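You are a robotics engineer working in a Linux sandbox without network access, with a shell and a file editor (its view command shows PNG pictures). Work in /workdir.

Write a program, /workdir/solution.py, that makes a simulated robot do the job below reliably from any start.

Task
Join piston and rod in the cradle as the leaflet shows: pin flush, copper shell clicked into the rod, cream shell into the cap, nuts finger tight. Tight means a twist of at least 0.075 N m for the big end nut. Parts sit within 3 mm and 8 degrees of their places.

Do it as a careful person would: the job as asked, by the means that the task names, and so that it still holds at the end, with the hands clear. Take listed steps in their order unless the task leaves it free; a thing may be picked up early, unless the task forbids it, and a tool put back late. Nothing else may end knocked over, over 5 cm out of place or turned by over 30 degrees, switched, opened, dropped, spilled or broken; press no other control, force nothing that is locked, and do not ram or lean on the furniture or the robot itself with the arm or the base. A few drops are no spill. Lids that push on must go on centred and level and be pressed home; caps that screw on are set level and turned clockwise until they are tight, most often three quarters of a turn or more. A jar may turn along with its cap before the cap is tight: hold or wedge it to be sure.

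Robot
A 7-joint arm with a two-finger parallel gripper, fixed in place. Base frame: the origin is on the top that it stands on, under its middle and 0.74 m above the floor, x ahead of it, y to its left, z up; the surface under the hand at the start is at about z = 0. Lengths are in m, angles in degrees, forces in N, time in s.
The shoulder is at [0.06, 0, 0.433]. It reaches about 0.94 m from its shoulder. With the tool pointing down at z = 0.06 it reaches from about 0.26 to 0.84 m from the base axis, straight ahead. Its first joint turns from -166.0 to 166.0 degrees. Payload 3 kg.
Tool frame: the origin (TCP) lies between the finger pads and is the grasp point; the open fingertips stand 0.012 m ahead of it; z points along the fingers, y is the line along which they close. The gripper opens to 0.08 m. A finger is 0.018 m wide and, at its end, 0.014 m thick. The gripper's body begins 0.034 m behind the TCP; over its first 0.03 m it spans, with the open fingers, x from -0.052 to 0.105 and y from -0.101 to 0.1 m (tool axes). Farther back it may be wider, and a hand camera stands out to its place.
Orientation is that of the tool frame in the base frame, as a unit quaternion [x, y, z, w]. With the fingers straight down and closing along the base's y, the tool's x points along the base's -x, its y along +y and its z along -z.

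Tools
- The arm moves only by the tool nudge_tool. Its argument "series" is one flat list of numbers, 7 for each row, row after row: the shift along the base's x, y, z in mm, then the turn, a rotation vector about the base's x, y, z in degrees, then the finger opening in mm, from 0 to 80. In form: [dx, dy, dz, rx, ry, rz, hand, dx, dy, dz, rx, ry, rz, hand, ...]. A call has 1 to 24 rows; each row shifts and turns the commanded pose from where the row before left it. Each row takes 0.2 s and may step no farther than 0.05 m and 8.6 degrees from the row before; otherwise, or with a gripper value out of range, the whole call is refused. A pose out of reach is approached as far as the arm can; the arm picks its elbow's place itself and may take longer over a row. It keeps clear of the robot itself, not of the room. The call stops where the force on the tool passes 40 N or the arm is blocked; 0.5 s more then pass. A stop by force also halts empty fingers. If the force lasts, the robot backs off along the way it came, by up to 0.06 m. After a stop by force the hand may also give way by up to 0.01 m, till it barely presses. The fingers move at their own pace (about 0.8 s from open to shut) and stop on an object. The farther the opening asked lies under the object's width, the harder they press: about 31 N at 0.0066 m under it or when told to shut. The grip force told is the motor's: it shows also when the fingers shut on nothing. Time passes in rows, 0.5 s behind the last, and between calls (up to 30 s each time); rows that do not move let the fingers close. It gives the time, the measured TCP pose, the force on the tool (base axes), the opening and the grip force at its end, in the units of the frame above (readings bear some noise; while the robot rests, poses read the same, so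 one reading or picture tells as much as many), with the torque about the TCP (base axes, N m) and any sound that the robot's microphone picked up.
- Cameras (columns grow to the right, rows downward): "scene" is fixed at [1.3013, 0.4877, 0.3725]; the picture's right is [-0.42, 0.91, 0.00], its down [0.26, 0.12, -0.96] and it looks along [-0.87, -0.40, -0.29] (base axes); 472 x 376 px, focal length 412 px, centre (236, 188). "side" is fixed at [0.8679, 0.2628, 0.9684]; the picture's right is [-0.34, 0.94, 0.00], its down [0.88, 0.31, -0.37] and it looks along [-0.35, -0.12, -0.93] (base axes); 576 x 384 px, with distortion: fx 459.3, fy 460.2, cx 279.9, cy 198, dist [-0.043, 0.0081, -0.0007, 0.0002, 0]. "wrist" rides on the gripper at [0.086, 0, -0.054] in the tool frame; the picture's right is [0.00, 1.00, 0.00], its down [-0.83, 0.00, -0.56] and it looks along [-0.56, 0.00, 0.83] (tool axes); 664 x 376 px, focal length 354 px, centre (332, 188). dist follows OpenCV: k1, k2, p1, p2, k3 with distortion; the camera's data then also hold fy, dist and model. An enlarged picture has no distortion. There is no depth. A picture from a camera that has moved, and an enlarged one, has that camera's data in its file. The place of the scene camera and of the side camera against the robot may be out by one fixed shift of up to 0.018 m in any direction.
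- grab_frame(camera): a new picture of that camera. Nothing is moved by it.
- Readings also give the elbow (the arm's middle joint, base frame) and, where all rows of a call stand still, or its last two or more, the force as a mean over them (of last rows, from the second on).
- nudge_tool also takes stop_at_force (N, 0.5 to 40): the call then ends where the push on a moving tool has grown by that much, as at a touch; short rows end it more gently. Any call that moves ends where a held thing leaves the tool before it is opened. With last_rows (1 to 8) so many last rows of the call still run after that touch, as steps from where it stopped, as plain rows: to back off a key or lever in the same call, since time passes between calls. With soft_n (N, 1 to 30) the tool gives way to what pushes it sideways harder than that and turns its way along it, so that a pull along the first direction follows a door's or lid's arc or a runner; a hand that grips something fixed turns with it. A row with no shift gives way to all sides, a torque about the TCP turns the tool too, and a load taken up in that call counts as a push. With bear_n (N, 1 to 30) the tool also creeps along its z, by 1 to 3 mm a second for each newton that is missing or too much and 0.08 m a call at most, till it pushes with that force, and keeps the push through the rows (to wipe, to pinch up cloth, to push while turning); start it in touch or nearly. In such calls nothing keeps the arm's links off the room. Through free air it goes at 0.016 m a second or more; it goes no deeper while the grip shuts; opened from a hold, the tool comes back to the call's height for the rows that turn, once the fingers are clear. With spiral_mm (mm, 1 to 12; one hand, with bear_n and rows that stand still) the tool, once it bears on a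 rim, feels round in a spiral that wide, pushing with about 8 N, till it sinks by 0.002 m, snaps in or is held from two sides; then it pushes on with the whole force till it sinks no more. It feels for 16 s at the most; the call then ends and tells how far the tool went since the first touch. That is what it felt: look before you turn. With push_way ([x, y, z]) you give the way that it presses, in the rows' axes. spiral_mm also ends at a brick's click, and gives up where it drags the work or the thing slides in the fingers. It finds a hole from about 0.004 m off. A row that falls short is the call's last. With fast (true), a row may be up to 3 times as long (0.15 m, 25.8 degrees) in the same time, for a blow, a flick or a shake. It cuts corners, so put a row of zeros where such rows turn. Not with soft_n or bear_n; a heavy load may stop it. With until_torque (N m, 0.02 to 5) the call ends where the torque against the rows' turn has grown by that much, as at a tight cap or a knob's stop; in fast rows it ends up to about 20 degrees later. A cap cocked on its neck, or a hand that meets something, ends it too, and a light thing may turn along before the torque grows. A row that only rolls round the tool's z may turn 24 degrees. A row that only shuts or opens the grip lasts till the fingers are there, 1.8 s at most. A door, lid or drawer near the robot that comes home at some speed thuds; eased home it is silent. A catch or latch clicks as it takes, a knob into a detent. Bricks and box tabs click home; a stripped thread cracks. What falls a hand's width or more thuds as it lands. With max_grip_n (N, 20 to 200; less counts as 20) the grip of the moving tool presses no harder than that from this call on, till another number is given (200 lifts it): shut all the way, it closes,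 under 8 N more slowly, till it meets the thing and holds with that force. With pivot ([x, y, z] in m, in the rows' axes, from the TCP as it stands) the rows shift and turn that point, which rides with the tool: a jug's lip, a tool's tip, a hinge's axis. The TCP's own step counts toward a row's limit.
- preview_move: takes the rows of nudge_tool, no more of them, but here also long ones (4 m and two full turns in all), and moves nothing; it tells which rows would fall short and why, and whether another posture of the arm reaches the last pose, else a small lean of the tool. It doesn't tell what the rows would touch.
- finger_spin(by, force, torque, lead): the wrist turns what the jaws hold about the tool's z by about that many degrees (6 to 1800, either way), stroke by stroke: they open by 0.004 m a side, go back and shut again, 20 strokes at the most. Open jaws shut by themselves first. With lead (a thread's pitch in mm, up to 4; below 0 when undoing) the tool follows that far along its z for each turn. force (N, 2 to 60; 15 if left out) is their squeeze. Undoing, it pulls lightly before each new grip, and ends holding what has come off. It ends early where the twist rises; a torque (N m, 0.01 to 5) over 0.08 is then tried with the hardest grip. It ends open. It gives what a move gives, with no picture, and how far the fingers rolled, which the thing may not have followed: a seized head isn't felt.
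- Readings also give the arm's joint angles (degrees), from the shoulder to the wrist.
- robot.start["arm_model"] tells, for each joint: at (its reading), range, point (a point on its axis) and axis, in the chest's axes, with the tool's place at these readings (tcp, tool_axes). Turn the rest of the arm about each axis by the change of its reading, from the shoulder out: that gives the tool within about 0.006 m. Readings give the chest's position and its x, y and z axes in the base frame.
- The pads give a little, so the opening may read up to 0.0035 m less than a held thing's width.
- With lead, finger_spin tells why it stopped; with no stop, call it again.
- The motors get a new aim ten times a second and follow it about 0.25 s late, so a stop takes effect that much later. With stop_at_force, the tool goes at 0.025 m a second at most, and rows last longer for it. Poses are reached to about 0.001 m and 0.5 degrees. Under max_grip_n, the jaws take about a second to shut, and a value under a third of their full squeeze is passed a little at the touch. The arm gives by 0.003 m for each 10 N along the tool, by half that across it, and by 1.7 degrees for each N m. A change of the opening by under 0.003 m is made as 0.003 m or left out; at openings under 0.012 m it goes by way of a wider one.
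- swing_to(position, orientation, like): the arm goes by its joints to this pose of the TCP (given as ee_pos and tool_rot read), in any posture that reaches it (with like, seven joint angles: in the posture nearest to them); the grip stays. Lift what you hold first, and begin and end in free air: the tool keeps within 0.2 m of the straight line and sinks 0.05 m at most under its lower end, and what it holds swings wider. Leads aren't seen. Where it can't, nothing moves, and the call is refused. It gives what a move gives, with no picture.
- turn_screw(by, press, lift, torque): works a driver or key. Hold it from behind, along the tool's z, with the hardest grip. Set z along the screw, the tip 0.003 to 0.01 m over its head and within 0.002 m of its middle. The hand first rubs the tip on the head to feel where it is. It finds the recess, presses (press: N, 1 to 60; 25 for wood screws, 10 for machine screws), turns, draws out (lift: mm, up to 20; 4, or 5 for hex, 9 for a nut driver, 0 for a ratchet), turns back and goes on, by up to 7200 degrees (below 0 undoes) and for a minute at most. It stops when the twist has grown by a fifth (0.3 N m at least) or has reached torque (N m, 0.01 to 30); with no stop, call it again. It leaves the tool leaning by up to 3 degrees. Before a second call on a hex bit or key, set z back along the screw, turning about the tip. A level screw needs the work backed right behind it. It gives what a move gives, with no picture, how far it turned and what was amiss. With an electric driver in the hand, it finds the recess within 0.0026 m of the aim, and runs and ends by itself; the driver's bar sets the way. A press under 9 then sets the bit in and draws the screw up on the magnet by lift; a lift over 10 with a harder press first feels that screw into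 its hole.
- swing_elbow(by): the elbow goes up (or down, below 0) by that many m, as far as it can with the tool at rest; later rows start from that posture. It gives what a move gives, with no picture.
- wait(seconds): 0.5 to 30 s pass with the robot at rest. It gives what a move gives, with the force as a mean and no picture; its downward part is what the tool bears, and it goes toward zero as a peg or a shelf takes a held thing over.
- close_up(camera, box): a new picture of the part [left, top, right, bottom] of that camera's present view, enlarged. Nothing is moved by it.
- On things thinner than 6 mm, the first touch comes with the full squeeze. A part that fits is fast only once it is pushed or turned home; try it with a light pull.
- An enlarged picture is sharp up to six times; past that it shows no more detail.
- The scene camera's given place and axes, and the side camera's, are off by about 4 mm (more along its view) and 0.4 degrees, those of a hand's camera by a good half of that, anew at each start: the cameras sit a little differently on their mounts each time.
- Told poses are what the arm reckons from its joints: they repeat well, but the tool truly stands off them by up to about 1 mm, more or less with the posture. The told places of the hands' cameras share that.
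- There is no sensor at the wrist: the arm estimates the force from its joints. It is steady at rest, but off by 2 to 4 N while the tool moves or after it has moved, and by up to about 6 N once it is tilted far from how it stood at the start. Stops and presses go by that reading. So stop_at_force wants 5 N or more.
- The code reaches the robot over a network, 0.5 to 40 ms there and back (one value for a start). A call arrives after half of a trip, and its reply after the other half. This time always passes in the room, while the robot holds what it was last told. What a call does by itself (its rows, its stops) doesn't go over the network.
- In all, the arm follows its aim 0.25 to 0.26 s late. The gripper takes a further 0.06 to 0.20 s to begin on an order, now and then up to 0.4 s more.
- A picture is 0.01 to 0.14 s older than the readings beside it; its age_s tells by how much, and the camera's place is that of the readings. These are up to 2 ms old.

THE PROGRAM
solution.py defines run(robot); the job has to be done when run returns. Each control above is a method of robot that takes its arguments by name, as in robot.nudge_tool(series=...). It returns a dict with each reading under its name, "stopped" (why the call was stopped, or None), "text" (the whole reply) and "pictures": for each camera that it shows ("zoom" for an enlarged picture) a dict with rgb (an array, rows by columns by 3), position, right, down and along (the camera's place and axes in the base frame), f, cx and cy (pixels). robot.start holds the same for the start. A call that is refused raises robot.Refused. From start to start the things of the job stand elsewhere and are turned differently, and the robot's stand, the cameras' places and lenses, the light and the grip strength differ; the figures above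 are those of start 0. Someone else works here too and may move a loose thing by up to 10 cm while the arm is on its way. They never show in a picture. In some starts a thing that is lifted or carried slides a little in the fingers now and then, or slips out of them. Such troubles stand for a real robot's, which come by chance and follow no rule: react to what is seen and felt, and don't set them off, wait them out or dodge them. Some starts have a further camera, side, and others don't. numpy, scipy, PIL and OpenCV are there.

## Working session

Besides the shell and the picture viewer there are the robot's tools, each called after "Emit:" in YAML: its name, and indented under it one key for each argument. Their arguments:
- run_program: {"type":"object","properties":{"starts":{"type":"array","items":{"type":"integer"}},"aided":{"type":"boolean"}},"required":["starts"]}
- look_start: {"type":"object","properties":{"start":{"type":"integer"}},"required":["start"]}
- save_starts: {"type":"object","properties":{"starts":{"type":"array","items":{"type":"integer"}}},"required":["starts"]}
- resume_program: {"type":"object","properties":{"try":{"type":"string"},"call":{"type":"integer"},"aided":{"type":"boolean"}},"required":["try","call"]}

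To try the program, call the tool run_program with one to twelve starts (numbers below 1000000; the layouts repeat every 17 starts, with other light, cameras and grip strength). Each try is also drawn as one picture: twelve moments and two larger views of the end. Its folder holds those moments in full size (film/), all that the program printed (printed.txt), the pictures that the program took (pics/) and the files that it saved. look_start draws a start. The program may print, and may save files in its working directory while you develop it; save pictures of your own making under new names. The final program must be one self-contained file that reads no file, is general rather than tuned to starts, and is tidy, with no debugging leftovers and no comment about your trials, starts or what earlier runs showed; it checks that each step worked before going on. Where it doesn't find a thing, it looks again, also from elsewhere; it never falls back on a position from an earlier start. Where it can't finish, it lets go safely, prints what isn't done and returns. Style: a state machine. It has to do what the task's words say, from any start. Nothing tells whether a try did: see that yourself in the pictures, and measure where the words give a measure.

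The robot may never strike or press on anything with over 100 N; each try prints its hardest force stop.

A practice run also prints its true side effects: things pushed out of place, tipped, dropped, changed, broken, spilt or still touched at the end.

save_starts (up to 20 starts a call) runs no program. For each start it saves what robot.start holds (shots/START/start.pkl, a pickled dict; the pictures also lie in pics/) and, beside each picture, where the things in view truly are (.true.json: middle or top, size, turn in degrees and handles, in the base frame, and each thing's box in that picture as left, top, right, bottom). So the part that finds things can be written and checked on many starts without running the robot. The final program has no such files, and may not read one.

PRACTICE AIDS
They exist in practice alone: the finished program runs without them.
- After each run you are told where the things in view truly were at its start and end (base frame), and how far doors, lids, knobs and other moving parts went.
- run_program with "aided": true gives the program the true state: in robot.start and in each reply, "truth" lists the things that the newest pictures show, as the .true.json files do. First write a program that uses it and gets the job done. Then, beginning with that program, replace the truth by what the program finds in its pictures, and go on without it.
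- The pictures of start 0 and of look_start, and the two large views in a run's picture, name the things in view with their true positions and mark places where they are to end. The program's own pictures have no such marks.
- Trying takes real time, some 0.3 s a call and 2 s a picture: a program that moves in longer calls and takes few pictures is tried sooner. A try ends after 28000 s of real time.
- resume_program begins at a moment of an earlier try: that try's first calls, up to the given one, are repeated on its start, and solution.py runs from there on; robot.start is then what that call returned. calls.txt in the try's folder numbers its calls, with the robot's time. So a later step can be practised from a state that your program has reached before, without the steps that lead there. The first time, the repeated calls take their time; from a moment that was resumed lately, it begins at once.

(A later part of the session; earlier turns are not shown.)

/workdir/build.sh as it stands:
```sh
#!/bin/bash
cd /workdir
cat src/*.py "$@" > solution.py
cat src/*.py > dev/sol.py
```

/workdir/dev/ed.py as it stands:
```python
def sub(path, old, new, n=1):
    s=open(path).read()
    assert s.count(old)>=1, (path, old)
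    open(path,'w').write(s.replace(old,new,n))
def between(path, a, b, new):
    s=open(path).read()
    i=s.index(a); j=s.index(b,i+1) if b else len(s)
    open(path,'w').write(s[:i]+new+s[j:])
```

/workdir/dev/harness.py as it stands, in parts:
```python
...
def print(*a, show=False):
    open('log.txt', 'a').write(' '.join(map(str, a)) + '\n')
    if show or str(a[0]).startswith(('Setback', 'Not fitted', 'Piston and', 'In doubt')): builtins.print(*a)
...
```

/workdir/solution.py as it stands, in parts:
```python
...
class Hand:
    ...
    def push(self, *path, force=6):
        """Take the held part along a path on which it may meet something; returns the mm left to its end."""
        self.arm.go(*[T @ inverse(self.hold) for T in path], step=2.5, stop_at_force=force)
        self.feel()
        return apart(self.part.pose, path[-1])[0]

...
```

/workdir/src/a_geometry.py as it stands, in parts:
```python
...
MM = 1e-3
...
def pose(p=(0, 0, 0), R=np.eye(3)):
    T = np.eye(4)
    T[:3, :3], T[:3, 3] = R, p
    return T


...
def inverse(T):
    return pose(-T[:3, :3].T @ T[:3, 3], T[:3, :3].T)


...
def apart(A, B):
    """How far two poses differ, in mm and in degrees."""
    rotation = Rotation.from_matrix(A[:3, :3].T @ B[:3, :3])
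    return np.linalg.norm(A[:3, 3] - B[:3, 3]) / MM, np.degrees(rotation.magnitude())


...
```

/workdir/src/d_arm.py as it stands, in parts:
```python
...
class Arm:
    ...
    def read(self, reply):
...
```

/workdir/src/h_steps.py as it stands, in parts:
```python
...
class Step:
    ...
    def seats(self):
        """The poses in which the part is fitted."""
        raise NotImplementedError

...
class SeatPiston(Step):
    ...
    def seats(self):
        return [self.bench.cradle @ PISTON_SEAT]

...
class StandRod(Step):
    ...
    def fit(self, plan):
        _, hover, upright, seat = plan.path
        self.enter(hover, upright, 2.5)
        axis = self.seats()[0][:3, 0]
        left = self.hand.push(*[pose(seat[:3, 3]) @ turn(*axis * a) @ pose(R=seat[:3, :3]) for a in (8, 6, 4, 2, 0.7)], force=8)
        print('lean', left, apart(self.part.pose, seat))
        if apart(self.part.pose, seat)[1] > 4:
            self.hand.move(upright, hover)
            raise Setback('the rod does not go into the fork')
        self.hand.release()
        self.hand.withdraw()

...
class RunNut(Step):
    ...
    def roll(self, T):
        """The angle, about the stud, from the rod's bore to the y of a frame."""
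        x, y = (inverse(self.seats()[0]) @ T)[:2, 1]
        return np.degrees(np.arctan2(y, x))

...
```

```bash
cd /workdir && cat > /tmp/e.py <<'E'
import sys,re; sys.path.insert(0,'dev')
from ed import *
for f in ('src/d_arm.py','src/h_steps.py'):
    s=open(f).read(); s=re.sub(r"\n +print\('(press|enter|inspect|lean|pin left|rod moved|spin|nut at)'.*",'',s); open(f,'w').write(s)
sub('src/h_steps.py',"        left = self.hand.push(*[pose(seat","        self.hand.push(*[pose(seat")
open('dev/harness.py','a').write('''
def wrap(cls, name, after):
    old = getattr(cls, name)
    def new(self, *a, **k):
        r = old(self, *a, **k); after(self, r, *a, **k); return r
    setattr(cls, name, new)
wrap(Arm, 'press', lambda s, r, target, force: print('press', (s.pose - target)[:3, 3] / MM, s.force, s.snapped))
wrap(Hand, 'push', lambda s, r, *p, **k: print('push', s.part.name, round(r, 2), round(apart(s.part.pose, p[-1])[1], 1)))
wrap(Step, 'inspect', lambda s, r, *a: print('inspect', s.part.name, *r))
wrap(RunNut, 'spin', lambda s, r, by: print('spin', round(by), (inverse(s.seats()[0]) @ s.arm.pose)[:3, 3] / MM, round(s.roll(s.arm.pose)), round(np.degrees(s.arm.q[6]))))
wrap(RunNut, 'locate', lambda s, r: print('nut at', (inverse(s.seats()[0]) @ s.part.pose)[:3, 3] / MM, round(s.roll(s.part.pose), 1)))
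''')
E
python3 /tmp/e.py; ./build.sh; grep -n "print(" src/*.py; sed -n 120,260p src/a_geometry.py; awk 'length>120{print FILENAME": "FNR": "length}' src/*.py; python3 -m pyflakes solution.py 2>&1 | head; for n in $(grep -o -E "^(def |class )?[A-Za-z_]+( =|\()" solution.py | sed -E 's/^(def|class) //; s/( =|\()//' | sort -u) $(grep -o -E "^    def [a-z_]+" solution.py | awk '{print $2}' | sort -u); do c=$(grep -c -w $n solution.py); [ $c -lt 2 ] && echo unused $n; done
```

```text
src/i_job.py:33:                print(f'Setback: {loss}.')
src/i_job.py:37:                print(f'Setback: {setback}.')
src/i_job.py:72:        print(f'Setback: the {missing[0].name} is nowhere to be seen.')
src/i_job.py:111:                print(f'In doubt: {setback}.')
src/i_job.py:132:        print(f'Not fitted: {undone}.' if undone else 'Piston and rod are joined.')
        along = (np.abs(axes @ t[..., None]) - reach)[..., 0] / np.maximum(length, 1e-3)
        gaps[near] = np.maximum(gaps[near], np.where(length > 1e-3, along, -1).max(1))
        return gaps.min(1, initial=1.0) / MM

    def block(self, eye, points):
        """Which of the points a box hides from the eye."""
        if len(points) > 4000:
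            return np.concatenate([self.block(eye, half) for half in np.array_split(points, 2)])
        axes = self.frames[:, :3, :3]
        origin = ((eye - self.frames[:, None, :3, 3]) @ axes)
        way = (points - eye) @ axes + 1e-12
        low, high = (-self.half[:, None] - origin) / way, (self.half[:, None] - origin) / way
        enter, leave = np.minimum(low, high).max(2), np.maximum(low, high).min(2)
        return ((enter < leave) & (enter < 1) & (leave > 0)).any(0)


def loft(rings, hollow=False):
    """A solid through rings of points; a hollow one leads from the last ring back to the first."""
    rings = np.asarray(rings, float)
    k, n = rings.shape[:2]
    faces = [[i * n + j, i * n + (j + 1) % n, (i + 1) % k * n + (j + 1) % n, (i + 1) % k * n + j]
             for i in range(k if hollow else k - 1) for j in range(n)]
    if not hollow:
        faces += [list(range(n))[::-1], list(range((k - 1) * n, k * n))]
    return rings.reshape(-1, 3) * MM, faces


def prism(outline, z0, z1):
    return loft([[(x, y, z) for x, y in outline] for z in (z0, z1)])


def block(x0, x1, y0, y1, z0, z1):
    return prism([(x0, y0), (x1, y0), (x1, y1), (x0, y1)], z0, z1)


def lathe(profile, hollow=False, n=32):
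    a = np.arange(n) * 2 * np.pi / n
    return loft([np.c_[r * np.cos(a), r * np.sin(a), np.full(n, z)] for r, z in profile], hollow)


def tube(r0, r1, z0, z1, n=32):
    return lathe([(r0, z0), (r1, z0), (r1, z1), (r0, z1)], True, n)


def arc(r0, r1, z0, z1, start, end, n=17):
    section = [(r0, z0), (r1, z0), (r1, z1), (r0, z1)]
    return loft([[(r * np.cos(a), r * np.sin(a), z) for r, z in section]
                 for a in np.radians(np.linspace(start, end, n))])


def rounded_square(half, radius):
    corners = enumerate([(1, 1), (-1, 1), (-1, -1), (1, -1)])
    return [(sx * (half - radius) + radius * np.cos(a), sy * (half - radius) + radius * np.sin(a))
            for q, (sx, sy) in corners for a in np.linspace(q, q + 1, 4) * np.pi / 2]


def put(T, solid):
    return apply(T, solid[0]), solid[1]


def twice(*solids):
    """The solids and their copies, turned half round about z."""
    return [put(turn(z=a), solid) for solid in solids for a in (0, 180)]


class Shape:
    """A thing made of solids, with the outline that it shows to a camera."""

    def __init__(self, solids):
        self.solids = solids
        triangles, edges, normals, first = [], [], [], 0
        for corners, faces in solids:
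            areas = np.array([np.cross(corners[f], corners[np.roll(f, -1)]).sum(0) for f in faces])
            outward = int(np.sign(sum(n @ corners[f[0]] for n, f in zip(areas, faces))))
            sides = {}
            for normal, face in zip(outward * unit(areas), faces):
                face = [first + i for i in face]
                triangles += [[face[0], *face[i:i + 2]][::outward] for i in range(1, len(face) - 1)]
                for ends in zip(face, face[1:] + face[:1]):
                    sides.setdefault(tuple(sorted(ends)), []).append(normal)
            edges += sides
            normals += sides.values()
            first += len(corners)
        self.corners = np.vstack([corners for corners, _ in solids])
        self.triangles, self.edges = self.corners[np.array(triangles)], self.corners[np.array(edges)]
        self.normals = np.array(normals)
        self.sharp = (self.normals[:, 0] * self.normals[:, 1]).sum(1) < 0.8
        self.boxes = Boxes([np.c_[corners.min(0), corners.max(0)] / MM for corners, _ in solids])
        self.hull = self.corners[ConvexHull(self.corners).vertices]
        self.middle = (self.corners.min(0) + self.corners.max(0)) / 2
        self.radius = np.linalg.norm(self.corners - self.middle, axis=1).max()
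        self.girth = self.lines(self.middle + 0.2)[2].sum()
        self.sketches = {}

    def joined(self, other, T):
        return Shape(self.solids + [put(T, solid) for solid in other.solids])

    def hides(self, eye, points):
        """Which of the points lie behind or inside this shape, seen from the eye."""
        a, b, c = (self.triangles - eye).transpose(1, 0, 2)
        normal = np.cross(b - a, c - a)
        height = (normal * a).sum(1)
        a, b, c, normal, height = (v[height < 0].astype(np.float32) for v in (a, b, c, normal, height))
        rays = (points - eye - 0.3 * MM * unit(points - eye)).astype(np.float32)
        hit = rays @ normal.T < height
        for p, q in ((a, b), (b, c), (c, a)):
            hit &= rays @ np.cross(p, q).T <= 0
        return hit.any(1)

    def lines(self, eye, creases=True):
        """The ends of the rims and creases that face the eye, and their lengths as it sees them."""
        front = np.einsum('eij,ej->ei', self.normals, eye - self.edges[:, 0]) > 0
        shown = (front[:, 0] != front[:, 1]) | (creases & self.sharp & front.any(1))
        start, end = self.edges[shown].transpose(1, 0, 2)
        return start, end, np.linalg.norm(np.cross(end - start, unit(start - eye)), axis=1) + 1e-9

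    def outline(self, eye, count, creases=True):
        """Evenly spaced points, about count in all, on the lines that the eye sees, and the lines' directions there."""
        start, end, lengths = self.lines(eye, creases)
        total = np.cumsum(lengths)
        marks = np.arange(0, total[-1], (self.girth if creases else total[-1]) / count)
        k = np.searchsorted(total, marks).clip(0, len(total) - 1)
        points = end[k] + ((total[k] - marks) / lengths[k])[:, None] * (start[k] - end[k])
        seen = ~self.hides(eye, points)
        return points[seen], unit(end - start)[k[seen]]

    def sketch(self, eye):
        """A coarse outline, shared by nearby places of the eye."""
        key = tuple(np.round(unit(eye - self.middle) * 7))
        if key not in self.sketches:
            self.sketches[key] = self.outline(self.middle + unit(np.array(key)) * 0.25, 200)
        return self.sketches[key]
src/c_vision.py: 272: 124
src/d_arm.py: 212: 122
src/d_arm.py: 224: 123
src/e_bench.py: 81: 124
src/e_bench.py: 133: 121
src/e_bench.py: 150: 123
src/f_sight.py: 25: 124
src/f_sight.py: 44: 123
src/f_sight.py: 77: 125
src/f_sight.py: 113: 129
src/f_sight.py: 124: 122
src/f_sight.py: 145: 121
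src/g_hand.py: 144: 124
src/g_hand.py: 155: 122
src/h_steps.py: 136: 121
src/h_steps.py: 392: 124
src/h_steps.py: 407: 131
python3.13: No module named pyflakes
unused __add__
```

```bash
cd /workdir && cat build.sh && wc -l src/*.py solution.py && awk 'length>120{print FILENAME":"FNR": "length}' src/*.py
```

```text
#!/bin/bash
cd /workdir
cat src/*.py "$@" > solution.py
cat src/*.py > dev/sol.py
   251 src/a_geometry.py
    82 src/b_models.py
   284 src/c_vision.py
   289 src/d_arm.py
   175 src/e_bench.py
   200 src/f_sight.py
   198 src/g_hand.py
   460 src/h_steps.py
   136 src/i_job.py
  2075 solution.py
  4150 total
src/c_vision.py:272: 124
src/d_arm.py:212: 122
src/d_arm.py:224: 123
src/e_bench.py:81: 124
src/e_bench.py:133: 121
src/e_bench.py:150: 123
src/f_sight.py:25: 124
src/f_sight.py:44: 123
src/f_sight.py:77: 125
src/f_sight.py:113: 129
src/f_sight.py:124: 122
src/f_sight.py:145: 121
src/g_hand.py:144: 124
src/g_hand.py:155: 122
src/h_steps.py:136: 121
src/h_steps.py:392: 124
src/h_steps.py:407: 131
```

```bash
cd /workdir && cat src/a_geometry.py src/b_models.py
```

```text
"""Join a piston and its connecting rod in the cradle, as the leaflet shows.

The parts are found and measured by fitting their outlines to pictures of the hand camera.
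A state machine then fetches, fits and checks them one after the other.
Poses are 4 x 4 matrices in m; the dimensions of the parts and of the hand are written in mm.
"""
from collections import Counter
from contextlib import contextmanager, suppress
from dataclasses import dataclass, replace
from functools import cache
from itertools import islice, product

import cv2
import numpy as np
from scipy.spatial import ConvexHull
from scipy.spatial.transform import Rotation

MM = 1e-3
EX, EY, EZ = np.eye(3)


# ---------------------------------------------------------------------------------- geometry

def pose(p=(0, 0, 0), R=np.eye(3)):
    T = np.eye(4)
    T[:3, :3], T[:3, 3] = R, p
    return T


def shift(x=0.0, y=0.0, z=0.0):
    """A shift given in mm."""
    return pose(np.array([x, y, z]) * MM)


def turn(x=0.0, y=0.0, z=0.0):
    """A turn given as a rotation vector in degrees."""
    return pose(R=Rotation.from_rotvec([x, y, z], degrees=True).as_matrix())


def twist(v):
    """The pose of a small shift (m) and turn (rad)."""
    return pose(v[:3], Rotation.from_rotvec(v[3:]).as_matrix())


def inverse(T):
    return pose(-T[:3, :3].T @ T[:3, 3], T[:3, :3].T)


def apply(T, X):
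    return np.asarray(X) @ T[:3, :3].T + T[:3, 3]


def moved(T, by):
    return pose(T[:3, 3] + by, T[:3, :3])


def unit(v):
    return v / np.linalg.norm(v, axis=-1, keepdims=True)


def angle(a, b):
    return np.degrees(np.arccos(np.clip(unit(a) @ unit(b), -1, 1)))


def apart(A, B):
    """How far two poses differ, in mm and in degrees."""
    rotation = Rotation.from_matrix(A[:3, :3].T @ B[:3, :3])
    return np.linalg.norm(A[:3, 3] - B[:3, 3]) / MM, np.degrees(rotation.magnitude())


def aligning(a, b):
    """The smallest turn that takes the direction a to b."""
    return pose(R=Rotation.align_vectors([b], [a])[0].as_matrix())


class Boxes:
    """Oriented boxes that stand in for things in collision tests."""

    def __init__(self, spans=()):
        spans = np.reshape(spans, (-1, 3, 2)) * MM
        self.half = (spans[..., 1] - spans[..., 0]) / 2
        self.frames = np.reshape([pose(c) for c in spans.mean(2)], (-1, 4, 4))

    @classmethod
    def of(cls, frames, half):
        boxes = cls()
        boxes.frames, boxes.half = frames, half
        return boxes

    def at(self, T):
        return Boxes.of(T @ self.frames, self.half)

    def grown(self, by):
        return Boxes.of(self.frames, self.half + by * MM)

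    def __add__(self, other):
        return Boxes.of(np.concatenate([self.frames, other.frames]), np.concatenate([self.half, other.half]))

    def gap(self, poses, other):
        """For each pose of these boxes, how far (mm, at least) they stay from all the other boxes."""
        return self.gaps(poses, other).min(1, initial=1000)

    def gaps(self, poses, other):
        """For each pose of these boxes, how far they stay from each of the other boxes."""
        poses = np.reshape(poses, (-1, 1, 4, 4))
        if len(poses) > 200:
            return np.vstack([self.gaps(half, other) for half in np.array_split(poses, 2)])
        frames = poses @ self.frames
        back = other.frames[:, :3, :3].transpose(0, 2, 1)
        R = back @ frames[:, :, None, :3, :3]
        t = (back @ (frames[:, :, None, :3, 3] - other.frames[:, :3, 3])[..., None])[..., 0]
        a, b = np.broadcast_to(self.half[:, None], t.shape), np.broadcast_to(other.half, t.shape)
        gaps = (np.abs(t) - b - (np.abs(R) @ a[..., None])[..., 0]).max(-1)
        near = gaps < 0.04
        R, t, a, b = R[near], t[near], a[near], b[near]
        own = R.transpose(0, 2, 1)
        axes = np.concatenate([own] + [np.cross(own, e) for e in np.eye(3)], 1)
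        length = np.linalg.norm(axes, axis=2)
        reach = np.abs(axes @ R) @ a[..., None] + np.abs(axes) @ b[..., None]
        along = (np.abs(axes @ t[..., None]) - reach)[..., 0] / np.maximum(length, 1e-3)
        gaps[near] = np.maximum(gaps[near], np.where(length > 1e-3, along, -1).max(1))
        return gaps.min(1, initial=1.0) / MM

    def block(self, eye, points):
        """Which of the points a box hides from the eye."""
        if len(points) > 4000:
            return np.concatenate([self.block(eye, half) for half in np.array_split(points, 2)])
        axes = self.frames[:, :3, :3]
        origin = ((eye - self.frames[:, None, :3, 3]) @ axes)
        way = (points - eye) @ axes + 1e-12
        low, high = (-self.half[:, None] - origin) / way, (self.half[:, None] - origin) / way
        enter, leave = np.minimum(low, high).max(2), np.maximum(low, high).min(2)
        return ((enter < leave) & (enter < 1) & (leave > 0)).any(0)


def loft(rings, hollow=False):
    """A solid through rings of points; a hollow one leads from the last ring back to the first."""
    rings = np.asarray(rings, float)
    k, n = rings.shape[:2]
    faces = [[i * n + j, i * n + (j + 1) % n, (i + 1) % k * n + (j + 1) % n, (i + 1) % k * n + j]
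             for i in range(k if hollow else k - 1) for j in range(n)]
    if not hollow:
        faces += [list(range(n))[::-1], list(range((k - 1) * n, k * n))]
    return rings.reshape(-1, 3) * MM, faces


def prism(outline, z0, z1):
    return loft([[(x, y, z) for x, y in outline] for z in (z0, z1)])


def block(x0, x1, y0, y1, z0, z1):
    return prism([(x0, y0), (x1, y0), (x1, y1), (x0, y1)], z0, z1)


def lathe(profile, hollow=False, n=32):
    a = np.arange(n) * 2 * np.pi / n
    return loft([np.c_[r * np.cos(a), r * np.sin(a), np.full(n, z)] for r, z in profile], hollow)


def tube(r0, r1, z0, z1, n=32):
    return lathe([(r0, z0), (r1, z0), (r1, z1), (r0, z1)], True, n)


def arc(r0, r1, z0, z1, start, end, n=17):
    section = [(r0, z0), (r1, z0), (r1, z1), (r0, z1)]
    return loft([[(r * np.cos(a), r * np.sin(a), z) for r, z in section]
                 for a in np.radians(np.linspace(start, end, n))])


def rounded_square(half, radius):
    corners = enumerate([(1, 1), (-1, 1), (-1, -1), (1, -1)])
    return [(sx * (half - radius) + radius * np.cos(a), sy * (half - radius) + radius * np.sin(a))
            for q, (sx, sy) in corners for a in np.linspace(q, q + 1, 4) * np.pi / 2]


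def put(T, solid):
    return apply(T, solid[0]), solid[1]


def twice(*solids):
    """The solids and their copies, turned half round about z."""
    return [put(turn(z=a), solid) for solid in solids for a in (0, 180)]


class Shape:
    """A thing made of solids, with the outline that it shows to a camera."""

    def __init__(self, solids):
        self.solids = solids
        triangles, edges, normals, first = [], [], [], 0
        for corners, faces in solids:
            areas = np.array([np.cross(corners[f], corners[np.roll(f, -1)]).sum(0) for f in faces])
            outward = int(np.sign(sum(n @ corners[f[0]] for n, f in zip(areas, faces))))
            sides = {}
            for normal, face in zip(outward * unit(areas), faces):
                face = [first + i for i in face]
                triangles += [[face[0], *face[i:i + 2]][::outward] for i in range(1, len(face) - 1)]
                for ends in zip(face, face[1:] + face[:1]):
                    sides.setdefault(tuple(sorted(ends)), []).append(normal)
            edges += sides
            normals += sides.values()
            first += len(corners)
        self.corners = np.vstack([corners for corners, _ in solids])
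        self.triangles, self.edges = self.corners[np.array(triangles)], self.corners[np.array(edges)]
        self.normals = np.array(normals)
        self.sharp = (self.normals[:, 0] * self.normals[:, 1]).sum(1) < 0.8
        self.boxes = Boxes([np.c_[corners.min(0), corners.max(0)] / MM for corners, _ in solids])
        self.hull = self.corners[ConvexHull(self.corners).vertices]
        self.middle = (self.corners.min(0) + self.corners.max(0)) / 2
        self.radius = np.linalg.norm(self.corners - self.middle, axis=1).max()
        self.girth = self.lines(self.middle + 0.2)[2].sum()
        self.sketches = {}

    def joined(self, other, T):
        return Shape(self.solids + [put(T, solid) for solid in other.solids])

    def hides(self, eye, points):
        """Which of the points lie behind or inside this shape, seen from the eye."""
        a, b, c = (self.triangles - eye).transpose(1, 0, 2)
        normal = np.cross(b - a, c - a)
        height = (normal * a).sum(1)
        a, b, c, normal, height = (v[height < 0].astype(np.float32) for v in (a, b, c, normal, height))
        rays = (points - eye - 0.3 * MM * unit(points - eye)).astype(np.float32)
        hit = rays @ normal.T < height
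        for p, q in ((a, b), (b, c), (c, a)):
            hit &= rays @ np.cross(p, q).T <= 0
        return hit.any(1)

    def lines(self, eye, creases=True):
        """The ends of the rims and creases that face the eye, and their lengths as it sees them."""
        front = np.einsum('eij,ej->ei', self.normals, eye - self.edges[:, 0]) > 0
        shown = (front[:, 0] != front[:, 1]) | (creases & self.sharp & front.any(1))
        start, end = self.edges[shown].transpose(1, 0, 2)
        return start, end, np.linalg.norm(np.cross(end - start, unit(start - eye)), axis=1) + 1e-9

    def outline(self, eye, count, creases=True):
        """Evenly spaced points, about count in all, on the lines that the eye sees, and the lines' directions there."""
        start, end, lengths = self.lines(eye, creases)
        total = np.cumsum(lengths)
        marks = np.arange(0, total[-1], (self.girth if creases else total[-1]) / count)
        k = np.searchsorted(total, marks).clip(0, len(total) - 1)
        points = end[k] + ((total[k] - marks) / lengths[k])[:, None] * (start[k] - end[k])
        seen = ~self.hides(eye, points)
        return points[seen], unit(end - start)[k[seen]]

    def sketch(self, eye):
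        """A coarse outline, shared by nearby places of the eye."""
        key = tuple(np.round(unit(eye - self.middle) * 7))
        if key not in self.sketches:
            self.sketches[key] = self.outline(self.middle + unit(np.array(key)) * 0.25, 200)
        return self.sketches[key]


# ------------------------------------------------------------------------------------ models
# The cradle's frame has its origin on the table under the cup, x along the board and y toward
# the post. A part's frame has x along its bore and z upward, as the part sits in the cradle.

BORE = turn(*[120 / np.sqrt(3)] * 3)            # lays a solid of revolution along x
BOARD_TOP, PLATE_TOP, CUP_FLOOR = 12.0, 24.0, 45.8
PIN_HEIGHT, ROD_LENGTH, STUD_Y, STUD_TOP = 25.6, 104.8, 29.5, 134.2
CAP_HEIGHT, CAP_BACK, NUT_HEIGHT, PITCH, PIN_LENGTH = 19.6, 29.3, 13.4, 1.25, 54.0
ROD_LEAN = 7.0
PISTON_SEAT = shift(z=CUP_FLOOR)
ROD_SEAT = shift(z=CUP_FLOOR + PIN_HEIGHT) @ turn(x=-ROD_LEAN)

CRADLE = Shape([
    loft([[(x, y, z) for x, y in rounded_square(half, 7)] for half, z in [(80, 12), (80, 23.2), (79, 24.2)]]),
    block(-55, 55, -75, -60.8, 24.2, 24.3),
    lathe([(37.8, 45), (37.8, 53.9), (32.9, 53.9), (32, 52), (32, CUP_FLOOR)]),
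    block(-11.8, 11.8, 56, 73.6, 24.2, 160.3),
    put(ROD_SEAT, block(-16.9, 16.9, 37.3, 48.3, 83.3, 99)),
    *[put(ROD_SEAT, prism([(s * 10.5, 37.3), (s * 10.5, 31), (s * 12.5, 28.6), (s * 15, 28.6), (s * 16.9, 31),
                           (s * 16.9, 37.3)], 83.3, 99)) for s in (1, -1)]])
PISTON = Shape([
    lathe([(30.8, 0.5), (30.8, 11.6)]),
    *twice(arc(27.9, 31, 11.6, 47.1, 46, 134, 11),
           put(shift(z=PIN_HEIGHT) @ BORE, tube(8.2, 12.45, 11.3, 26.3)),
           block(18, 20.9, 11, 22, 11.6, 35.6), block(18, 20.9, -22, -11, 11.6, 35.6))])
ROD = Shape([
    put(BORE, tube(8.7, 12.3, -9.85, 9.85)),
    put(BORE, prism([(-8.5, 9), (8.5, 9), (14.45, 81), (-14.45, 81)], -6.5, 6.5)),
    put(shift(z=ROD_LENGTH) @ BORE, arc(21.65, 27.6, -10, 10, 180, 360)),
    *twice(block(-10, 10, 21.8, 36.5, 87.3, ROD_LENGTH),
           put(shift(y=STUD_Y), lathe([(3.7, ROD_LENGTH), (3.7, STUD_TOP - 1), (2.7, STUD_TOP)], n=16)))])
PIN = Shape([put(BORE, tube(4.3, 7.9, -26.8, 26.8))])
SHELL = Shape([put(BORE, arc(19.5, 21.5, -9.82, 9.82, 180, 360))])
CAP_SECTIONS = [(37.4, 0, CAP_HEIGHT), (21.65, 0, CAP_HEIGHT), (21.2, 4.4, CAP_HEIGHT), (19.4, 9.6, CAP_HEIGHT),
                (17.2, 13.1, 21.6), (14.7, 15.9, 23.4), (11.95, 18.05, 24.9), (11.9, 18.1, 29.3), (8.1, 20.1, 29.3),
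                (4.1, 21.3, 29.3)]              # y, and the lowest and highest z there
CAP = Shape([
    loft([[(-10, y, low), (10, y, low), (10, y, high), (-10, y, high)]
          for y, low, high in [*CAP_SECTIONS, (0, 21.65, 29.3), *np.array(CAP_SECTIONS[::-1]) * [-1, 1, 1]]]),
    *twice(loft([[(4.6 * np.cos(a), max(STUD_Y + 4.6 * np.sin(a), inner), z) for a in np.arange(16) * np.pi / 8]
                 for inner, z in [(27.6, 0), (0, CAP_HEIGHT)]]))])
NUT = Shape([lathe([(7.5, -5.7), (7.5, 5.7)], n=6), tube(4.3, 6.3, -NUT_HEIGHT / 2, NUT_HEIGHT / 2, 24)])

# The furniture of the job in the cradle's frame. The leaflet is allowed any place behind the board.
LEVEL = Boxes([[-1000, 1000, -1000, 1000, -100, 0]])
TABLE = Boxes([[-600, 600, -235, 420, -100, 0]])
BOARD = Boxes([[-310, 310, -170, 130, 0, BOARD_TOP]])
RAILS = Boxes([[-310, -296, -160, 120, 12, 25], [296, 310, -160, 120, 12, 25]])
CHOCKS = Boxes([[215, 245, -4, 3, 12, 17], [215, 245, 17, 24, 12, 17]])
FIXTURE = (Boxes([[-80, 80, -80, 80, 12, 24.5], [-12, 12, 56, 74, 24, 161]])
           + sum((Boxes([[-38, 38, -16, 16, 24, 54]]).at(turn(z=a)) for a in (0, 45, 90, 135)), Boxes())
           + Boxes([[-17, 17, 37.3, 49, 83, 100], [-17, -10.5, 28, 38, 83, 100],
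                    [10.5, 17, 28, 38, 83, 100]]).at(ROD_SEAT))
BOLTS = Boxes([[x - 7, x + 7, y - 7, y + 7, 24, 30] for x in (-69, 69) for y in (-69, 69)])
LINES = Boxes([[-55, 55, -75, -61, 24, 27], [-310, 310, -170, -169, 0, 14], [-310, 310, 129, 130, 0, 14]])
CLUTTER = Boxes([[-500, 500, -250, 150, 0, 90]])       # where parts that are not yet found may stand
LEAFLET = Boxes([[-330, 330, 0, 330, -150, 0]]).at(shift(y=152) @ turn(x=54))

# The robot's stand and column in the base frame, and the hand in the tool's frame.
STAND = Boxes([[-210, 152, -132, 217, 68, 102], [-80, 130, -70, 70, 100, 520], [-200, -120, 150, 230, 100, 1200]])
HAND = Boxes([[-21, 21, -103, 103, -65, -34], [-32, 32, -104, 104, -112, -65], [-54, -30, -17, 17, -83, -42],
              [72, 108, -20, 20, -86, -48], [28, 80, -10, 10, -104, -74]])
WRIST = sum((Boxes([[-47, 47, -33, 33, -290, -110]]).at(turn(z=a)) for a in (0, 90)),
            Boxes([[-42, 42, -95, 108, -152, -110]]))
MOUNT = shift(85.7, 0, -54.8) @ turn(y=-34.24) @ turn(z=90)


def fingers(opening):
    """The boxes of both fingers at an opening in mm."""
    parts = [(6.3, 14.2, 8, 11.9), (8.1, 14.2, 8, 10.6), (8.9, 14.2, -5.5, 8.9), (10.5, 19, -14, -5.5),
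             (10.5, 25, -34, -14)]
    finger = Boxes([[-half, half, opening / 2, opening / 2 + thick, z0, z1] for half, thick, z0, z1 in parts])
    return finger + finger.at(turn(z=180))


def fingertips(opening):
    """The shape of both fingertips, which tells where the camera sits on its mount."""
    side = [(8.8, -5.5), (8.8, 8.6), (7.9, 10.5), (6, 11.8), (-6, 11.8), (-7.9, 10.5), (-8.8, 8.6), (-8.8, -5.5)]
    return Shape(twice(*[loft([[(x, opening / 2 + y, z) for x, z in side] for y in ends])
                         for ends in [(0, 9.3), (9.3, 14.2)]]))
```

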